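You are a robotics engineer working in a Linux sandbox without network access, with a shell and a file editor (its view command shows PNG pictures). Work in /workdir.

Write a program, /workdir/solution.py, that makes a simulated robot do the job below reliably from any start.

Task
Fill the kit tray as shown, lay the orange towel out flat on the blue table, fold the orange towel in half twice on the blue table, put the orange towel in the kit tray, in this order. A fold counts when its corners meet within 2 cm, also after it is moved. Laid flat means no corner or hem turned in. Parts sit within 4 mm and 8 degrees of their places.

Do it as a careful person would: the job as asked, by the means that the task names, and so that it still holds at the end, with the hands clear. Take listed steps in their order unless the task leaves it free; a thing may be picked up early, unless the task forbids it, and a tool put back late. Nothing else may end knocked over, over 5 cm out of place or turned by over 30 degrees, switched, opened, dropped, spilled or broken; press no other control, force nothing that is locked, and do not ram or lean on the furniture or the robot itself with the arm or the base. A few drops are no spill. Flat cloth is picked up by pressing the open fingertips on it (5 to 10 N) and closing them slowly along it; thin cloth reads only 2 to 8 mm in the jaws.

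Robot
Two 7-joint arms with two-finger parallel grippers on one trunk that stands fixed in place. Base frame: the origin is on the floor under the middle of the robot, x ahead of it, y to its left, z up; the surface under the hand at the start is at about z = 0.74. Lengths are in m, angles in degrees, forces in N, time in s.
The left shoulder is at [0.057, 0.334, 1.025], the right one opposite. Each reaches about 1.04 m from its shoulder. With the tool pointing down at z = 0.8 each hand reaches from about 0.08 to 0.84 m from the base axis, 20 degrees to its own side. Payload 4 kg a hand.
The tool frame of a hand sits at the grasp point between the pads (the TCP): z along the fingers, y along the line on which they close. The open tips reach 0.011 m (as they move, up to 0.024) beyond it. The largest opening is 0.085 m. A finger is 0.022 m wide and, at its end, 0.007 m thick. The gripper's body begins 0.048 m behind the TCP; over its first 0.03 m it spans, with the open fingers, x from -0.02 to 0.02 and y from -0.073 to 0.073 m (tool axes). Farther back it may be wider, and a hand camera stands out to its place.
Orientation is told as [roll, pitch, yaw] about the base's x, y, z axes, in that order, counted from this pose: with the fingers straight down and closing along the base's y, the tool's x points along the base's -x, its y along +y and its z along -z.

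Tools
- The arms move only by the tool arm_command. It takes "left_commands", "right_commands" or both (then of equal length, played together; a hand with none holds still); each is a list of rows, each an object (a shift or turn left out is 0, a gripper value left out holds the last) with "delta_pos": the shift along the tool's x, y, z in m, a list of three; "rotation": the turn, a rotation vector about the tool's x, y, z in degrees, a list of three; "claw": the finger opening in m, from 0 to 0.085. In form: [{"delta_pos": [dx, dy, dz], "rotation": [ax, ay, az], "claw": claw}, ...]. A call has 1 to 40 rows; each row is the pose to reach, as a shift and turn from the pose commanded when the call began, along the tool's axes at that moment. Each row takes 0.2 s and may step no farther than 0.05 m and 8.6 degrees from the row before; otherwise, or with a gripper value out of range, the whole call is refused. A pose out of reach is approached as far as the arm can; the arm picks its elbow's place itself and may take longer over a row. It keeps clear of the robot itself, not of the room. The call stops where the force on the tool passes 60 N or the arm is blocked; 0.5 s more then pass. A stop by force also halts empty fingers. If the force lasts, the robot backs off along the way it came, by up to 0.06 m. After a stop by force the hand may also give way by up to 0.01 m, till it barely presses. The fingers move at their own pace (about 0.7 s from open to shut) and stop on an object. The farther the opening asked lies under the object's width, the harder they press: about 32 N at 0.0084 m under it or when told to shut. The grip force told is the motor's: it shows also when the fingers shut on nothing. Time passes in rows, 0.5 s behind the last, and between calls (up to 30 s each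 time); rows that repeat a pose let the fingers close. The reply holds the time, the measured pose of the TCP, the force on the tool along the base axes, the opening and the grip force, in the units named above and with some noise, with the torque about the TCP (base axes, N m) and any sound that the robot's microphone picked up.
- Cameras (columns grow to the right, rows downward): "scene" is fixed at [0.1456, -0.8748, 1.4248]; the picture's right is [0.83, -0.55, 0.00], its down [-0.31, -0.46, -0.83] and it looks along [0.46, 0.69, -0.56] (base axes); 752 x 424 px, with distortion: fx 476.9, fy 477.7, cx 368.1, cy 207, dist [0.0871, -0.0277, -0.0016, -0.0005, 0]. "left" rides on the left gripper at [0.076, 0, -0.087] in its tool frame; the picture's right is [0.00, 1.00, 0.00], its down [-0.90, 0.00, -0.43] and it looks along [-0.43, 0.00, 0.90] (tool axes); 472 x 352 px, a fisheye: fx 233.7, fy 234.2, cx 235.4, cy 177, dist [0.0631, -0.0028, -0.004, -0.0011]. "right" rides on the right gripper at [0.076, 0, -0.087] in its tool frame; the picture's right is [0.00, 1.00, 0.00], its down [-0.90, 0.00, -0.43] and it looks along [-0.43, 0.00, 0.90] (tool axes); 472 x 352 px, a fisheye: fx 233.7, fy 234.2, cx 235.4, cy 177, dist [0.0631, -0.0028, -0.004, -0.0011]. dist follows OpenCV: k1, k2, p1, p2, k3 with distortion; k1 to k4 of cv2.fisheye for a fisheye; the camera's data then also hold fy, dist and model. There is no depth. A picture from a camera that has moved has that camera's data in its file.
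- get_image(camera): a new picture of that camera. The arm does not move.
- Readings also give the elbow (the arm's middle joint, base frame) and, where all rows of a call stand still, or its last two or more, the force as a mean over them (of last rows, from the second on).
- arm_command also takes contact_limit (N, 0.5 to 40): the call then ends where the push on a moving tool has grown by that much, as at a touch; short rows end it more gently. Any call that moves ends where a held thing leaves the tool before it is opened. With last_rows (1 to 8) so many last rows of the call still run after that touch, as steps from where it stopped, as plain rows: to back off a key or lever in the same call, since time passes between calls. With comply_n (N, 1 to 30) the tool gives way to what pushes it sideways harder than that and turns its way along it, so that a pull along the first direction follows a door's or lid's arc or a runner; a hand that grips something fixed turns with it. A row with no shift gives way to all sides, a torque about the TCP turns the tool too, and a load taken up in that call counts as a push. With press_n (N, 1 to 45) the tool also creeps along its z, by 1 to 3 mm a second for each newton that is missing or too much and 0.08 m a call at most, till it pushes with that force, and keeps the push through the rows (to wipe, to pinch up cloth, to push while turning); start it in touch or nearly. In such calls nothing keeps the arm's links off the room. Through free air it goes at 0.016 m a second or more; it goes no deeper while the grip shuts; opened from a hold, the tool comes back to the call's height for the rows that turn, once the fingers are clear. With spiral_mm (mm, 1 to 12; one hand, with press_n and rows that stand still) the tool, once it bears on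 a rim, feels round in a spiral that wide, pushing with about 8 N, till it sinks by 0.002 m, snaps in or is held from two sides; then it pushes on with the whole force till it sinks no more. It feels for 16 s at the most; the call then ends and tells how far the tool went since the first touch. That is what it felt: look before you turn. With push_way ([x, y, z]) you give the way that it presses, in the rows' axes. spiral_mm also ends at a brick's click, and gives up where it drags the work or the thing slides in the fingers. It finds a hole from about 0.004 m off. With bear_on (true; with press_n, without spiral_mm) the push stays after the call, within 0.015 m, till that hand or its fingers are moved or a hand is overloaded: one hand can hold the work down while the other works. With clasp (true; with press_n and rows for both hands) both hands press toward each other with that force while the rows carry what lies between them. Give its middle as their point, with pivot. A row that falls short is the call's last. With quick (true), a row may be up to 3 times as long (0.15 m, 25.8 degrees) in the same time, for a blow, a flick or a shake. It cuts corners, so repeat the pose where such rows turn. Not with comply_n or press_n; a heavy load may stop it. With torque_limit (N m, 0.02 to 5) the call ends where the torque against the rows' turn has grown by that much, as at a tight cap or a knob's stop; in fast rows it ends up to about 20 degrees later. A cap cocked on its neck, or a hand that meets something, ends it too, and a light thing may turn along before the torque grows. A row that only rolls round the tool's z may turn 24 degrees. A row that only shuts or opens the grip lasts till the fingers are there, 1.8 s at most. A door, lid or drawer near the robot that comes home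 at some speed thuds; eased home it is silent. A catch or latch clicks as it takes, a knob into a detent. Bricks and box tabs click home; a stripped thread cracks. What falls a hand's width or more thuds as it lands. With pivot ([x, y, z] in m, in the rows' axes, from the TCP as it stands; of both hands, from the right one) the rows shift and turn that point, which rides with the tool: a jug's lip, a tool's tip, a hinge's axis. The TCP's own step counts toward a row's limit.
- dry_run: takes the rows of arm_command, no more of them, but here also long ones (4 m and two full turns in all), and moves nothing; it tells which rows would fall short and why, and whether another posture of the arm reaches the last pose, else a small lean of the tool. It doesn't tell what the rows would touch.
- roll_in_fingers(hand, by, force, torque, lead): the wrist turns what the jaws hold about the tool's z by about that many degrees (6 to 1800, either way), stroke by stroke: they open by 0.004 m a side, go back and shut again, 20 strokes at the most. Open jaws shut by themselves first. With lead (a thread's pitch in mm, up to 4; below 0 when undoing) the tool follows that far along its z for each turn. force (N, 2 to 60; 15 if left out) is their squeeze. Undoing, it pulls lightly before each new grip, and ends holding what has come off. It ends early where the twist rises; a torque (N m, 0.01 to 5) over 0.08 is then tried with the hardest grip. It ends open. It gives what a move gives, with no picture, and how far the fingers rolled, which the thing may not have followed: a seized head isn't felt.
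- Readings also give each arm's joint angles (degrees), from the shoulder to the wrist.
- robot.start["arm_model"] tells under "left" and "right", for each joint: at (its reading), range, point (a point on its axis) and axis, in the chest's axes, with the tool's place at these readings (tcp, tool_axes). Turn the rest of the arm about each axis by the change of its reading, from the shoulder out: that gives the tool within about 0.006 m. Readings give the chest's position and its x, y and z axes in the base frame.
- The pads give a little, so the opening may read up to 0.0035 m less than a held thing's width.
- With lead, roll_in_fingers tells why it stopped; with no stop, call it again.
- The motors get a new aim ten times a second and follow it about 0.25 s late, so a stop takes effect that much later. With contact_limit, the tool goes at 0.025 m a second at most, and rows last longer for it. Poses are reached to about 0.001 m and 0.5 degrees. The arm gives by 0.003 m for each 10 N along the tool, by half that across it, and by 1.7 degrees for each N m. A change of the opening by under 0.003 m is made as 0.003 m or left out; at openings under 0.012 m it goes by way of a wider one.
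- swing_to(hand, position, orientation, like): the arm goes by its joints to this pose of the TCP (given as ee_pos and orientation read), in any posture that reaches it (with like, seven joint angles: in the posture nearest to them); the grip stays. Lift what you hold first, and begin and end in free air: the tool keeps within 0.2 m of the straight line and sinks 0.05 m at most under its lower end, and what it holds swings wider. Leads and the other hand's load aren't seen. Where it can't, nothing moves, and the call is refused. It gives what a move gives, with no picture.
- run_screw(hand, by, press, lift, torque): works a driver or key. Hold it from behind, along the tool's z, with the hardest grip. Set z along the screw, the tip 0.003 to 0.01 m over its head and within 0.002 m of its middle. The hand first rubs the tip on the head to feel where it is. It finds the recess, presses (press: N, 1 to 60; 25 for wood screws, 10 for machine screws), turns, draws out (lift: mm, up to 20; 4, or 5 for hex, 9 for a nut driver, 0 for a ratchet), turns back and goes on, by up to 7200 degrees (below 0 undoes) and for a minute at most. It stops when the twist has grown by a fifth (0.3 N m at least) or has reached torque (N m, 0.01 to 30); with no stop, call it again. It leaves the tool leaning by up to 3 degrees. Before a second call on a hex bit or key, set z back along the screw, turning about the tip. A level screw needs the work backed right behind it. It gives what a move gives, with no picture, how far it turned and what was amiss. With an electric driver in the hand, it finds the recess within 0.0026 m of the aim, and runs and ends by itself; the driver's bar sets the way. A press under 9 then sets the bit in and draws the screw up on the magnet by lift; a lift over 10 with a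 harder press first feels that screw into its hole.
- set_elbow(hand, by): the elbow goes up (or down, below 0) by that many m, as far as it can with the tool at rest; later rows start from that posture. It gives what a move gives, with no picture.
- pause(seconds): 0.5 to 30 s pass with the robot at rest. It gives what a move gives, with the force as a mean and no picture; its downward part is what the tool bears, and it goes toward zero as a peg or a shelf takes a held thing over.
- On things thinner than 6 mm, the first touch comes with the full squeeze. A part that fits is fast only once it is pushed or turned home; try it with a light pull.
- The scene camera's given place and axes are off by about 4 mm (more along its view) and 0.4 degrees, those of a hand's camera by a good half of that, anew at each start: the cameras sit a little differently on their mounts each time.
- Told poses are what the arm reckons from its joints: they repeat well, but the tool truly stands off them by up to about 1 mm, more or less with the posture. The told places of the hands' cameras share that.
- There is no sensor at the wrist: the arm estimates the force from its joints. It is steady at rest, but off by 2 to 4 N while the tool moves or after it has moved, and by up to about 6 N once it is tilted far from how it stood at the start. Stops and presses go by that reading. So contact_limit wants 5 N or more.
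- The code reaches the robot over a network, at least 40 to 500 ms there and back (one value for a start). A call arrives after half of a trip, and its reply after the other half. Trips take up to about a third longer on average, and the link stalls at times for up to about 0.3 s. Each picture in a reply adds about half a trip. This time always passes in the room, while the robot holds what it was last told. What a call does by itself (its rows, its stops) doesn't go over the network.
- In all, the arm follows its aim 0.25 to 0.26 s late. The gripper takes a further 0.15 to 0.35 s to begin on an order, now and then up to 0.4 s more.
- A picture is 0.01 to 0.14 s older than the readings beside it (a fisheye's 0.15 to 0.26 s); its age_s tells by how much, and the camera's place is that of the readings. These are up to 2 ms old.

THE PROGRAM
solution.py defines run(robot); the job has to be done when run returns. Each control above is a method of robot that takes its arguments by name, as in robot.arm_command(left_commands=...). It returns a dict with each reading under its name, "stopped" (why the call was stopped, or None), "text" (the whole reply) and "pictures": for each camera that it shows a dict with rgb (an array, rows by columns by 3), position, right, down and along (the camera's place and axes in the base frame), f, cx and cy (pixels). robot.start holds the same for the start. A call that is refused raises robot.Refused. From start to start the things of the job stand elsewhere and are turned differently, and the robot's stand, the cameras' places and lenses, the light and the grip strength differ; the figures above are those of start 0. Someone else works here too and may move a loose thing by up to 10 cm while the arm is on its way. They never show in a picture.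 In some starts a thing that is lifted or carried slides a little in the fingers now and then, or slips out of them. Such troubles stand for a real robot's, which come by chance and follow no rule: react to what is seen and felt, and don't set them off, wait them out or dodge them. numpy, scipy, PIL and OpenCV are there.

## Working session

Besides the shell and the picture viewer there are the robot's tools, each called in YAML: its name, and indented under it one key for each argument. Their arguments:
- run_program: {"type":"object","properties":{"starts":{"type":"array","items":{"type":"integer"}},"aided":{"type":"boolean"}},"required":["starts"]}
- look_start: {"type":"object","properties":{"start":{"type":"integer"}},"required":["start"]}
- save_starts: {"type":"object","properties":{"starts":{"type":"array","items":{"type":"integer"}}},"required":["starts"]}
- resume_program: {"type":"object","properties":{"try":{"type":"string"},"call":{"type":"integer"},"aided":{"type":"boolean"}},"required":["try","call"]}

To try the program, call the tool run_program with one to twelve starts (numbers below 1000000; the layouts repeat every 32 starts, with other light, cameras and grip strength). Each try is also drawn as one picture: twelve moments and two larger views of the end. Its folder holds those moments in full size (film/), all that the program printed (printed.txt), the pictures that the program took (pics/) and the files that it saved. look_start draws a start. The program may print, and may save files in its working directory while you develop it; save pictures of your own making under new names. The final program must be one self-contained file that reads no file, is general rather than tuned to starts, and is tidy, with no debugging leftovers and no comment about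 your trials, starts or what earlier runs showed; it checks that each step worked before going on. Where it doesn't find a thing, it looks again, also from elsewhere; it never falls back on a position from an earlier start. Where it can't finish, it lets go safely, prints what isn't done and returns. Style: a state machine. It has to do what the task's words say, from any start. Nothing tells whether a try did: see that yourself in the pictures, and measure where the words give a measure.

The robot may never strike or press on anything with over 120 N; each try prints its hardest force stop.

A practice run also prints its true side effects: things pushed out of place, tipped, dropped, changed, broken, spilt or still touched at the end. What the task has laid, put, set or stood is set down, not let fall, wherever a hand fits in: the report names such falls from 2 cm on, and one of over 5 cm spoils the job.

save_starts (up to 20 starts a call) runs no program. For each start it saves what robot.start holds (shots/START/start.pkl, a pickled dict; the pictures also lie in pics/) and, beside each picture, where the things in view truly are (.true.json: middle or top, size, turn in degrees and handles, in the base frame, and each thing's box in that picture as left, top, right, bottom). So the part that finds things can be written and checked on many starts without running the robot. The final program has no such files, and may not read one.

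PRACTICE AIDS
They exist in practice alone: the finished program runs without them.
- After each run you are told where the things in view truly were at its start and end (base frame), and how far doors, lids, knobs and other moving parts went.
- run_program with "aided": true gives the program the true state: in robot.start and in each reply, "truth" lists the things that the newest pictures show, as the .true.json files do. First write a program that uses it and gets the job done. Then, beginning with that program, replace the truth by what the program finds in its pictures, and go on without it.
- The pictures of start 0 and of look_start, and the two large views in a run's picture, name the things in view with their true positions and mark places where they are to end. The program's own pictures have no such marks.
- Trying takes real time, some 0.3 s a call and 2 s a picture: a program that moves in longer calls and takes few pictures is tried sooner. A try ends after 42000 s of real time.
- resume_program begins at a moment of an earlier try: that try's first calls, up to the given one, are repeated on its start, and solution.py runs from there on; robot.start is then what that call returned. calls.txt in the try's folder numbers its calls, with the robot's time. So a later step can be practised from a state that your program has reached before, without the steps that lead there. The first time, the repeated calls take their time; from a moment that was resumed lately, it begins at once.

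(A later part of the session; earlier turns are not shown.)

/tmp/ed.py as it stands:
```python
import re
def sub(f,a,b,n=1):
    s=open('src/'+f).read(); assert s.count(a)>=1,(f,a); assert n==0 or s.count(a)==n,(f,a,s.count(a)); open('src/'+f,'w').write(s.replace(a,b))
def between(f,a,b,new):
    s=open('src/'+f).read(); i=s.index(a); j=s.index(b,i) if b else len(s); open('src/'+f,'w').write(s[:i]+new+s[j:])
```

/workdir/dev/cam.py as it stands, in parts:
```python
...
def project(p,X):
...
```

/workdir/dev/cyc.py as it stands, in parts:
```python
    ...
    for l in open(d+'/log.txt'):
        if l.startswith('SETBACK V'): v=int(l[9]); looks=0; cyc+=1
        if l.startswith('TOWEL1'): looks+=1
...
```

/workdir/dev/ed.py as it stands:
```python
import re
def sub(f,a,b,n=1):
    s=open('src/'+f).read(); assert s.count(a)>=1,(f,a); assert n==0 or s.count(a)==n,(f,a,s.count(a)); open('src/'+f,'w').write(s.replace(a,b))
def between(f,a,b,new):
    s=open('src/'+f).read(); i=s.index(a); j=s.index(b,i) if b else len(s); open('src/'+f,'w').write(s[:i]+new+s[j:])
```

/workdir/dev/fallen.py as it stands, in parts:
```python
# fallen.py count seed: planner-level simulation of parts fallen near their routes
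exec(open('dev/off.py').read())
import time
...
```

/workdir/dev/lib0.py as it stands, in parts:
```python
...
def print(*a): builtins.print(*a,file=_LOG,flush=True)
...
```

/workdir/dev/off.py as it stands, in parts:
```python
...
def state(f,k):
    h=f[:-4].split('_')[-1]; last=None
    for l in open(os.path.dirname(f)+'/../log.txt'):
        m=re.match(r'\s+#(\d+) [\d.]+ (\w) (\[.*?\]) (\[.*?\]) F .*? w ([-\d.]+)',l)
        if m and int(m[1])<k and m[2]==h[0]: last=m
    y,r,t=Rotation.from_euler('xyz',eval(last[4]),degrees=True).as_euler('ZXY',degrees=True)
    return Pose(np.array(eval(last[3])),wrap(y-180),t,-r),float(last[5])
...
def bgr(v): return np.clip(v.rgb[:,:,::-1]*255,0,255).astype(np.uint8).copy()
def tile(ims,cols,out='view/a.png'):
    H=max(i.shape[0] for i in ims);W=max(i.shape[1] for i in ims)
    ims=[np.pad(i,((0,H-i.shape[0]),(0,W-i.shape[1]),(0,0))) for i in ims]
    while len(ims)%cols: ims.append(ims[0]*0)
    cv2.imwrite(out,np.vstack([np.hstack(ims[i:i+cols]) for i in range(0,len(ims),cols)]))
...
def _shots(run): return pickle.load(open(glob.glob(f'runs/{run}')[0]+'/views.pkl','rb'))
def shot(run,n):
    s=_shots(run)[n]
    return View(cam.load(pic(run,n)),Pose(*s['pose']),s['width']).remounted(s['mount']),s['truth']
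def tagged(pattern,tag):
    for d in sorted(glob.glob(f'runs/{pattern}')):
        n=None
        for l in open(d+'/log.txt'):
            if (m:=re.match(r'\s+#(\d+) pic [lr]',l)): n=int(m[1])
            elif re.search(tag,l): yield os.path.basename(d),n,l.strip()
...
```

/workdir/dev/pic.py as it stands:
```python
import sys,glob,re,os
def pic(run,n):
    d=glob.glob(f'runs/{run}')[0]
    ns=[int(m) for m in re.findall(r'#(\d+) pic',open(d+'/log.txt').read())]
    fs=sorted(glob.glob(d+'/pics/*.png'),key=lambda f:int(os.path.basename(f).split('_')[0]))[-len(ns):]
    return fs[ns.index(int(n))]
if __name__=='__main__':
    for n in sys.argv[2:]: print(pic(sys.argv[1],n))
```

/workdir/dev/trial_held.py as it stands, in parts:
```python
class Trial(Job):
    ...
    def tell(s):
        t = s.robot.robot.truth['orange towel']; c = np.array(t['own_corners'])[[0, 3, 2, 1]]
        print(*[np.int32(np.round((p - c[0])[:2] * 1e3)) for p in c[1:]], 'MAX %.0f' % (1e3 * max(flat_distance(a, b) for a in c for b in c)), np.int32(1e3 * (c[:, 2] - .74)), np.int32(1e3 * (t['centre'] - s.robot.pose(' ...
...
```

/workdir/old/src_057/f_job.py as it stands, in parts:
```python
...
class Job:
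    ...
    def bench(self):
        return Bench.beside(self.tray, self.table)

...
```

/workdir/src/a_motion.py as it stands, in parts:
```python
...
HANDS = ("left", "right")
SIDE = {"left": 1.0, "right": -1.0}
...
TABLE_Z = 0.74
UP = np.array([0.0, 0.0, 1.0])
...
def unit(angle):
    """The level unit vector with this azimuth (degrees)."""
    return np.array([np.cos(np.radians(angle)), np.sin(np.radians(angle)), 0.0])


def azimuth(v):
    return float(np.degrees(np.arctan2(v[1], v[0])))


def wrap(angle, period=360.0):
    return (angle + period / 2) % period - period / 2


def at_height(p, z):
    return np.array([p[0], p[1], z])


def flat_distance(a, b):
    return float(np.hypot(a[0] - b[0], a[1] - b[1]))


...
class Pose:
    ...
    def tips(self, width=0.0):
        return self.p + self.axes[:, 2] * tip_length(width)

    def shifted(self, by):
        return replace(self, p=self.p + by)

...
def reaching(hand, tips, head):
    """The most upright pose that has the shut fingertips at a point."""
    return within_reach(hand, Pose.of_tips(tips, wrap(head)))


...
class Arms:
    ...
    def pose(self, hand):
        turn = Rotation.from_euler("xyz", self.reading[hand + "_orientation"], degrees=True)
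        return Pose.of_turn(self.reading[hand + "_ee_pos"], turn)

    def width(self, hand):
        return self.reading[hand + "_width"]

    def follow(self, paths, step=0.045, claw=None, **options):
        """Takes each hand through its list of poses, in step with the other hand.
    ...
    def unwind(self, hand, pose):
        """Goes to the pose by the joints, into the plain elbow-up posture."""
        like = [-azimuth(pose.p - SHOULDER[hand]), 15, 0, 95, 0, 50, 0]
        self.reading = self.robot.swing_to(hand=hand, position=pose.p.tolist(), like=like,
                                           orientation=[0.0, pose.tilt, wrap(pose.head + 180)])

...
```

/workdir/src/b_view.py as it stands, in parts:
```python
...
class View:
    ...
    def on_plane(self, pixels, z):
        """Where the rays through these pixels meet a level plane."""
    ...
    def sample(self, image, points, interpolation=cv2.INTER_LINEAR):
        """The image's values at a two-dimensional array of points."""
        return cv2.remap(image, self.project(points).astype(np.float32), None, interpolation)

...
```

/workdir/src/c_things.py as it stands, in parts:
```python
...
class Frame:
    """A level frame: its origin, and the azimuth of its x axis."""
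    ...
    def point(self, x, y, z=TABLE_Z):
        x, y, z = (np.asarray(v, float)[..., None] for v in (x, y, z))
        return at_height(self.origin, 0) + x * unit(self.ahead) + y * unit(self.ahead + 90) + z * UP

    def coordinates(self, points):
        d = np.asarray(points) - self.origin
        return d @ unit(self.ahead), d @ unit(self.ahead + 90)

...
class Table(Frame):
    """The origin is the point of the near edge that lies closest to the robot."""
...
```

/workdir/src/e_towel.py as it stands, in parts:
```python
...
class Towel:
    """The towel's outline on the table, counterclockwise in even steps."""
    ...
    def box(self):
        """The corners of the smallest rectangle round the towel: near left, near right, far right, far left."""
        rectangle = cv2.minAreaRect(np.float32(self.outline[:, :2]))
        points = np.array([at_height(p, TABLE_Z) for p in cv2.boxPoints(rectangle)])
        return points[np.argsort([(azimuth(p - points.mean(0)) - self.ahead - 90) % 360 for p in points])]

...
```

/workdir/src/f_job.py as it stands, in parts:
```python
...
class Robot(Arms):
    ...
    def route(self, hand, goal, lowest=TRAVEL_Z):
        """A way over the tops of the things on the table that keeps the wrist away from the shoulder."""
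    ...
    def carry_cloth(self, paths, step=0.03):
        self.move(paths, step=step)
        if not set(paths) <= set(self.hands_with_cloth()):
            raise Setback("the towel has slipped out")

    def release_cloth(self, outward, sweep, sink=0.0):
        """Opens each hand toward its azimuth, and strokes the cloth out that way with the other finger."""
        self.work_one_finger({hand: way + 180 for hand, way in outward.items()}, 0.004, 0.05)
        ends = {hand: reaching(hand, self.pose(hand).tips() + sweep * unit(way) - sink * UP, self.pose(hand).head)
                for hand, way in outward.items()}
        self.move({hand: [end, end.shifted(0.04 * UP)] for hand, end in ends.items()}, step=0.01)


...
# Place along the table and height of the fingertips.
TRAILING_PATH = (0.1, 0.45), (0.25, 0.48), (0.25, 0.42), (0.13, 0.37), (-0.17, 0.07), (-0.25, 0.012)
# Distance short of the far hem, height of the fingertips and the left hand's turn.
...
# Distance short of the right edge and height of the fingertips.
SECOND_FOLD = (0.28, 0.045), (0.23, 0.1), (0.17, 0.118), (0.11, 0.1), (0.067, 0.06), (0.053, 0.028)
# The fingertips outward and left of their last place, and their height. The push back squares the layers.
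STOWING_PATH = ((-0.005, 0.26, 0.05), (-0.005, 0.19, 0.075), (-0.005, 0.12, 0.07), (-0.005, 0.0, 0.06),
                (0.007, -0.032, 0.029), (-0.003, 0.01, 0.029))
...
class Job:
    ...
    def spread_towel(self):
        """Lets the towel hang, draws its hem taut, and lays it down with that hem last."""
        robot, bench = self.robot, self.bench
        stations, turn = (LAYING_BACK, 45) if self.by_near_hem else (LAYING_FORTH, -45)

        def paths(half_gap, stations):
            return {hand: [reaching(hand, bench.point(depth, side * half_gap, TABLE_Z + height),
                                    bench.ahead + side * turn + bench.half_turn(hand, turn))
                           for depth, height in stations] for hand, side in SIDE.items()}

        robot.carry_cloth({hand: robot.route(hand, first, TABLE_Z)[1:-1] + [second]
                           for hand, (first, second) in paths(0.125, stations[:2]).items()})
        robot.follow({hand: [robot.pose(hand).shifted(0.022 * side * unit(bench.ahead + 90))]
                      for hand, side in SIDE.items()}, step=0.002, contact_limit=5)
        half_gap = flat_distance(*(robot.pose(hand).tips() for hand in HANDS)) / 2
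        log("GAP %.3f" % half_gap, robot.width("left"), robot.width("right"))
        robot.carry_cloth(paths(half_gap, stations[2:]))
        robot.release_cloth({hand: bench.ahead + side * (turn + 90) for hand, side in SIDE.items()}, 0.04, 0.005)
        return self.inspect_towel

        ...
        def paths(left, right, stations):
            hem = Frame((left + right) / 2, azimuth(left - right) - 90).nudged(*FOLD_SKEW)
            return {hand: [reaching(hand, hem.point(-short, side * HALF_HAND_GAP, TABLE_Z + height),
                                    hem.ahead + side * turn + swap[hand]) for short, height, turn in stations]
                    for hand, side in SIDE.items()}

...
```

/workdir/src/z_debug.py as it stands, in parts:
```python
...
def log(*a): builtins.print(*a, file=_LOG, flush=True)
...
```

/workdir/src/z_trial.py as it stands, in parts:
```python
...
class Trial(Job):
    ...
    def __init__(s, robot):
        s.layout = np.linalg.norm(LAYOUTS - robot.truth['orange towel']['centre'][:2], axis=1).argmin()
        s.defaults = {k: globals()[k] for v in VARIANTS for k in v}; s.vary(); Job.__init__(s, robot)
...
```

```bash
cd /workdir && python3 - <<'E'
exec(open('dev/ed.py').read())
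sub('a_motion.py','like = [-azimuth(pose.p','like = [-SIDE[hand] * azimuth(pose.p')
sub('f_job.py','(-0.25, 0.012)','(-0.25, 0.02)')
between('f_job.py','''        robot.carry_cloth({hand: robot.route(hand, first, TABLE_Z)''','''        robot.release_cloth({hand: bench.ahead + side * (turn''','''        def half_gap():
            return flat_distance(*(robot.pose(hand).tips() for hand in HANDS)) / 2

        robot.carry_cloth({hand: robot.route(hand, first, TABLE_Z)[1:-1] + [second]
                           for hand, (first, second) in paths(min(half_gap(), 0.125), stations[:2]).items()})
        robot.follow({hand: [robot.pose(hand).shifted((0.147 - half_gap()) * side * unit(bench.ahead + 90))]
                      for hand, side in SIDE.items()}, step=0.002, contact_limit=5)
        log("GAP %.3f" % half_gap(), robot.width("left"), robot.width("right"))
        robot.carry_cloth(paths(half_gap(), stations[2:]))
''')
sub('f_job.py','''        def paths(half_gap, stations):
            return {hand: [reaching(hand, bench.point(depth, side * half_gap, TABLE_Z + height),''','''        def paths(aside, stations):
            return {hand: [reaching(hand, bench.point(depth, side * aside, TABLE_Z + height),''')
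sub('f_job.py','(-0.005, 0.19, 0.075), (-0.005, 0.12, 0.07), (-0.005, 0.0, 0.06)','(-0.005, 0.19, 0.085), (-0.005, 0.12, 0.085), (-0.005, 0.0, 0.075)')
sub('f_job.py','(0.067, 0.06), (0.053, 0.028)','(0.07, 0.06), (0.056, 0.028)')
E
cat > dev/cv.py <<'E'
# cv.py tag start.cycle ... -> top views at the last TOWEL<tag> line of that cycle
exec(open('dev/off.py').read())
def cycle_shots(run):
    out={}; cyc=-1; n=[None,None]
    for l in open(glob.glob('runs/'+run)[0]+'/log.txt'):
        if (m:=re.match(r'\s+#(\d+) pic [lr]',l)): n=[n[1],int(m[1])]
        elif l.startswith('SETBACK V'): cyc+=1
        elif (m:=re.match(r'TOWEL(\d)',l)): out[cyc,m[1]]=(n,l.strip())
    return out
if __name__=='__main__':
  ims=[]; cell=float(os.environ.get('CELL',.0015)); R=os.environ.get('R','072')
  for a in sys.argv[2:]:
    s,c=a.split('.'); run=R+'_start'+s; row=[]
    for tag in sys.argv[1]:
        ns,l=cycle_shots(run)[int(c),tag]; v,T=shot(run,ns[1]); t=T['orange towel']; f=Frame(at_height(t['centre'],0),0)
        H=.21 if '1' in sys.argv[1] else .125; W=.21 if tag in '12' else .12
        x,y=np.mgrid[H:-H:-cell,W:-W:-cell]; im=v.sample(bgr(v),f.point(x,y,.74+.005*int(tag))).copy()
        for p in t['own_corners']: u,w=f.coordinates(p); cv2.circle(im,(int((W-w)/cell),int((H-u)/cell)),1,(0,90,0),-1)
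        row.append(im)
    im=np.hstack(row); cv2.putText(im,a,(2,12),0,.45,(0,0,0)); ims.append(im)
  tile(ims,int(os.environ.get('COLS',3)))
E
rm -f view/a.png; python3 dev/cv.py 24 150.0 150.1 150.2 151.0 151.2 152.1 152.2 152.3 156.1 153.3 154.0 156.0
```

```text
(no output)
```

View /workdir/view/a.png

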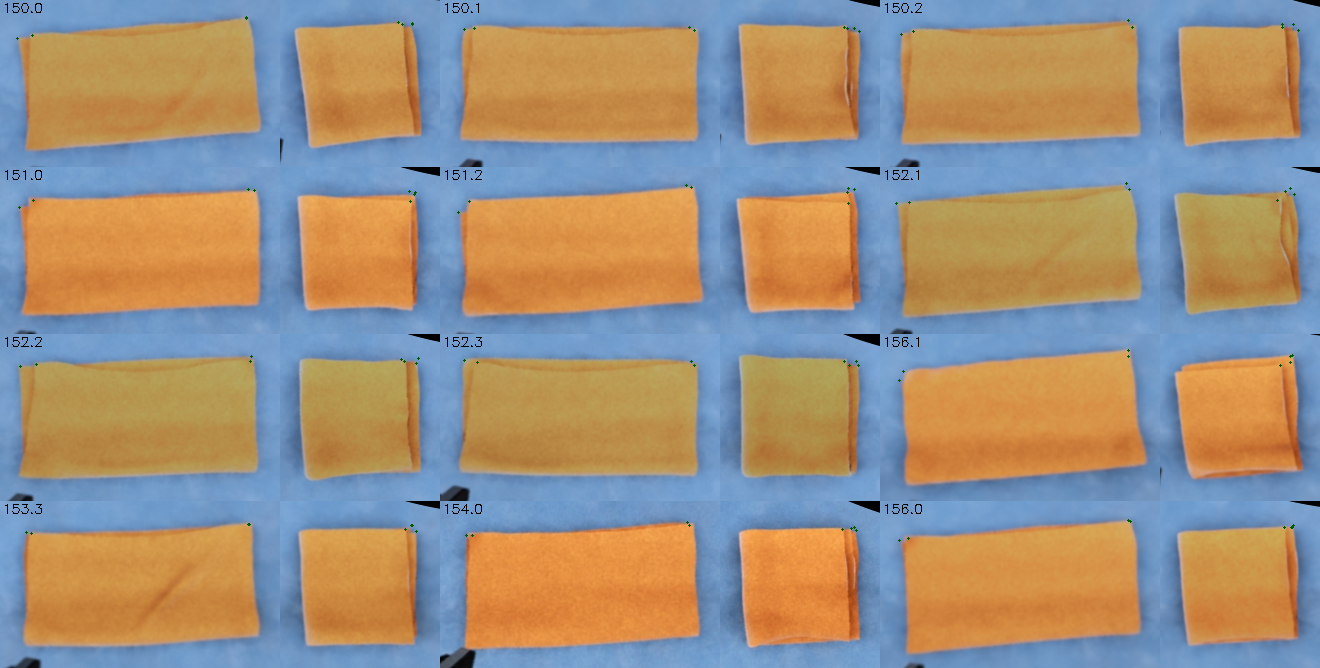

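```bash
cd /workdir && cat > dev/f1.py <<'E'
# f1.py patterns -> fold-1 errors against the towel's pose
exec(open('dev/off.py').read())
rows=[]
for d in sorted(g for a in sys.argv[1:] for g in glob.glob('runs/'+a)):
    run=d[5:]; S=_shots(run); cyc=-1; gl=[]
    for l in open(d+'/log.txt'):
        if (m:=re.match(r'\s+#(\d+) pic [lr]',l)): n=int(m[1])
        elif l.startswith('SETBACK V'): cyc+=1; v=int(l[9])
        elif l.startswith('TABLE'): tb=[float(x) for x in l.split()[1:]]
        elif l.startswith('FLAT?'): doubt=[float(x) for x in l.split('[')[-1].strip(']\n ').split()]
        elif l.startswith('STATE fold_once'):
            c=np.array(S[n]['truth']['orange towel']['own_corners']); c=c[np.argsort([(azimuth(p-c.mean(0))-90)%360 for p in c])]; gl=[]
        elif l.startswith('GRIP'): g=eval(l[5:])
        elif l.startswith('GLANCE'): gl.append([[int(float(x)) for x in p.split()] for p in re.findall(r'\((.*?)\)',l)])
        elif l.startswith('TOWEL2') and len(gl)==2 and abs(tb[2])<20:
            e=[[int(float(x)) for x in p.split()] for p in re.findall(r'\((.*?)\)',l)]
            rows.append(dict(n='%s.%d V%d'%(run[9:],cyc,v),cyc=cyc,v=v,turn=azimuth(c[3]-c[2])-90,d=c[:2,0].mean()-tb[0],y=c[:,1].mean()-tb[3],z=c[:2,2]-.743,g=g,gl=gl,e=e,edge=tb[0],doubt=doubt)); gl=[]
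if __name__=='__main__':
  for r in sorted(rows,key=lambda r:r['turn']):
    print(r['n'],'t%.0f d%.0f y%.0f'%(r['turn'],1e3*r['d'],1e3*r['y']),'g%.0f/%.0f'%tuple(1e4*np.array(r['g'])),'sh',*r['gl'][0][0],*r['gl'][1][0],'tr',*r['gl'][0][1],*r['gl'][1][1],'E',*r['e'][0],*r['e'][1])
E
python3 dev/f1.py "072_*"
```

```text
155.2 V1 t-6 d12 y-18 g29/43 sh 19 -47 -3 -46 tr -3 -6 0 3 E 3 -10 -4 6
151.1 V0 t-3 d26 y5 g36/28 sh 24 -32 25 -30 tr -4 2 1 5 E 7 -18 -6 -4
151.3 V2 t-2 d32 y11 g28/41 sh 14 -9 22 -13 tr -2 -1 -3 2 E 0 -15 -4 0
153.3 V0 t-1 d28 y6 g41/33 sh 21 8 36 6 tr 0 -5 -2 3 E -1 -8 0 2
157.3 V0 t-1 d35 y0 g48/32 sh 18 -11 21 -11 tr -2 -1 -4 5 E 3 -14 -4 -6
152.3 V3 t-1 d37 y2 g33/39 sh 29 -32 24 -36 tr -4 -3 -3 4 E -4 -19 -6 -4
157.2 V3 t-1 d30 y6 g32/32 sh 13 -11 15 -9 tr -4 2 -5 6 E 5 -12 -4 -4
155.0 V3 t-0 d28 y6 g41/36 sh 14 -1 24 -1 tr 0 -5 -1 2 E -4 -13 -3 0
150.1 V3 t-0 d34 y2 g35/48 sh 29 -30 29 -27 tr -3 -2 -2 4 E 2 -15 -5 -7
149.0 V1 t0 d29 y1 g39/27 sh 15 -1 18 -4 tr -3 -4 -1 2 E 0 -16 0 0
154.1 V3 t0 d39 y-2 g28/59 sh 36 -31 27 -30 tr -3 -6 -4 6 E -9 -17 -8 3
155.1 V0 t0 d33 y-1 g29/43 sh 7 -3 14 -10 tr -3 -9 -2 5 E 2 -16 -4 -8
149.1 V2 t0 d33 y-4 g27/36 sh 34 -19 29 -26 tr -6 -7 -2 4 E 5 -16 -1 0
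153.2 V3 t0 d37 y1 g33/44 sh 31 -26 26 -27 tr -5 -5 -3 2 E 6 -17 -5 -1
149.2 V3 t0 d37 y-1 g45/27 sh 15 -4 18 -11 tr -3 -6 -4 7 E 3 -9 -1 -4
156.2 V2 t0 d26 y9 g32/44 sh 17 -7 20 -9 tr 0 -3 -1 1 E 1 -12 0 7
150.3 V1 t1 d27 y-1 g48/33 sh 3 -9 17 -4 tr 0 3 -2 0 E 5 -17 -3 -4
154.3 V1 t1 d27 y1 g39/28 sh 7 -9 12 -7 tr -3 -4 0 1 E 2 -11 -2 0
150.2 V0 t1 d35 y-5 g33/48 sh 23 -28 31 -24 tr -1 0 -2 4 E 3 -18 -10 -6
158.3 V1 t1 d34 y0 g29/43 sh 8 -8 15 -10 tr -3 -6 -2 3 E 5 -8 -1 -5
156.3 V3 t1 d27 y5 g36/32 sh 9 1 15 -11 tr -1 -7 -2 5 E 0 -7 -4 -4
158.1 V3 t1 d28 y0 g29/43 sh 4 -13 14 -13 tr -1 -3 -2 1 E 3 -14 -1 -4
158.2 V0 t1 d36 y0 g32/29 sh 10 -9 17 -12 tr 0 -5 -2 7 E 2 -10 -7 -7
152.2 V2 t1 d26 y22 g36/45 sh 25 -27 32 -26 tr -1 -2 -1 1 E 3 -25 -8 2
157.1 V2 t1 d20 y20 g41/32 sh 21 -11 25 -9 tr -1 2 -5 8 E -4 -22 4 3
153.1 V2 t1 d26 y-1 g33/48 sh 7 -11 19 -10 tr -5 -5 1 0 E 5 -12 0 2
154.0 V2 t1 d44 y-13 g39/28 sh 13 -7 18 -7 tr -1 -5 -4 6 E 0 -9 -5 -3
150.0 V2 t1 d34 y14 g48/33 sh 3 1 23 5 tr 0 2 -1 2 E 3 -22 -2 1
151.0 V3 t2 d33 y8 g41/32 sh 4 -9 14 -3 tr -2 3 0 2 E 9 -21 -2 -9
152.0 V0 t2 d31 y11 g39/33 sh 6 -1 18 -3 tr 0 -2 -2 2 E 3 -17 -2 -3
158.0 V2 t2 d35 y11 g40/29 sh 11 -8 16 -8 tr -1 -5 1 1 E 1 -17 -1 1
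156.0 V0 t2 d35 y19 g44/32 sh 4 -2 14 -2 tr -1 -2 -1 1 E 2 -14 -1 -3
153.0 V1 t2 d32 y13 g44/33 sh 4 -1 12 1 tr -1 -3 0 1 E 1 -14 -2 -1
151.2 V1 t2 d32 y7 g41/28 sh -1 -6 15 2 tr -1 3 -2 2 E 16 -18 -2 -8
156.1 V1 t2 d23 y13 g53/32 sh -5 8 11 7 tr 0 -3 -3 6 E 12 -7 8 -2
154.2 V0 t3 d56 y-10 g28/28 sh 16 -7 26 -5 tr -3 -5 -2 2 E 0 -10 -2 2
152.1 V1 t4 d35 y18 g33/27 sh 11 -19 14 -18 tr 1 1 -1 3 E -1 -20 -9 -4
157.0 V1 t4 d21 y31 g41/28 sh 7 -6 21 -4 tr 0 -1 -3 2 E 2 -14 -2 -3
```

```bash
cd /workdir; cat > dev/pkdata.py <<'E'
exec(open('dev/off.py').read())
log=lambda *a:None
def packets(*pats):
    for d in sorted(g for a in pats for g in glob.glob('runs/'+a)):
        run=d[5:]; ns=[None,None]; cyc=-1
        for l in open(d+'/log.txt'):
            if (m:=re.match(r'\s+#(\d+) pic [lr]',l)): ns=[ns[1],int(m[1])]
            elif l.startswith('SETBACK V'): cyc+=1
            elif l.startswith('TABLE'): tb=[float(x) for x in l.split()[1:]]
            elif (m:=re.match(r'TOWEL([45])',l)):
                (v0,_),(v1,T)=shot(run,ns[0]),shot(run,ns[1]); t=T['orange towel']; c=np.array(t['own_corners']); k=c[:,2].argmax()
                table=Table(np.array([*tb[:2],0]),tb[2],0,0); y=table.coordinates(t['centre'])[1]; table=replace(table,right_end=y-.22,left_end=y+.2)
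                if abs(wrap(azimuth(c.mean(0)-t['centre'])+45-tb[2]))>30: continue
                yield dict(name='%s.%d T%s'%(run[1:3]+'_'+run[9:],cyc,m[1]),layers=int(m[1]),views=[v0,v1],table=table,c=c,top=c[k],line=l.strip(),max=1e3*max(flat_distance(a,b) for a in c for b in c),run=run,ns=ns)
E
cat > /tmp/p1.py <<'E'
exec(open('dev/pkdata.py').read())
ims=[]
for i,p in enumerate(packets('072_*')):
    if i%6>1: continue
    tw=Towel(p['table'],p['table'].ahead,p['views'],p['layers']); f=Frame(tw.box[2],azimuth(tw.box[0]-tw.box[1])-90)
    cell=.0005; x,y=np.mgrid[.008:-.06:-cell,.06:-.008:-cell]; v=p['views'][1]; z=.74+.024+.004*(p['layers']-4)
    g=np.log(v.sample(np.ascontiguousarray(v.rgb[...,1]),f.point(x,y,z))+.02); r=np.log(v.sample(np.ascontiguousarray(v.rgb[...,0]),f.point(x,y,z))+.02)
    s=(g+r)/2; im=np.uint8(np.clip(170+600*(s-np.median(s[90:,:40])),0,255)); im=cv2.cvtColor(im,cv2.COLOR_GRAY2BGR)
    for q in p['c']:
        u,w=f.coordinates(v.on_plane(v.project(q+.003*UP),z)); cv2.circle(im,(int((.06-w)/cell),int((.008-u)/cell)),2,(0,0,255) if (q==p['top']).all() else (0,200,0),-1)
    cv2.putText(im,p['name'][3:],(2,130),0,.4,(0,0,0)); ims.append(im)
tile(ims[:27],9)
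E
rm -f view/a.png; python3 /tmp/p1.py
```

```text
(no output)
```

View /workdir/view/a.png

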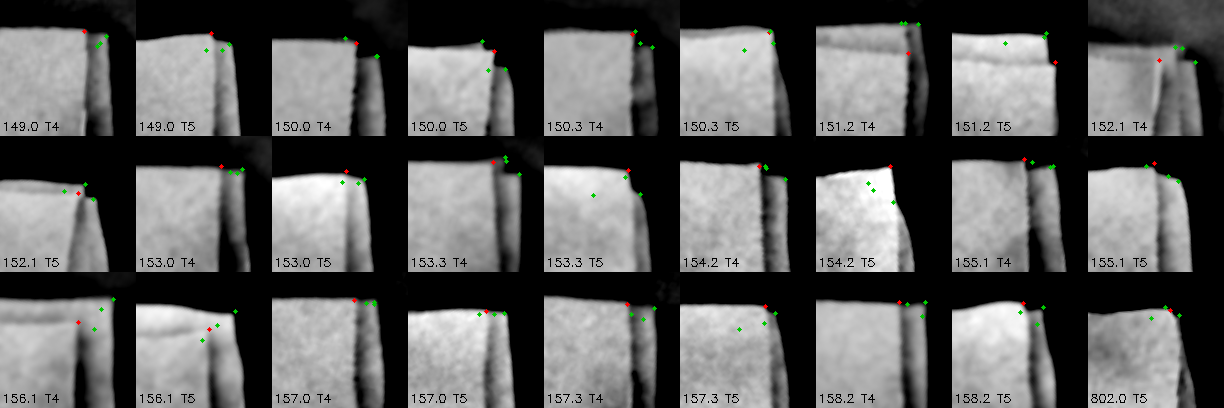

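```bash
cd /workdir && ls && wc -l src/*.py
```

```text
__pycache__
build.sh
dev
final.py
old
pics
runs
shots
solution.py
src
start0
view
   258 src/a_motion.py
   116 src/b_view.py
   368 src/c_things.py
   282 src/d_plan.py
   248 src/e_towel.py
   662 src/f_job.py
    67 src/z_debug.py
    20 src/z_trial.py
  2021 total
```

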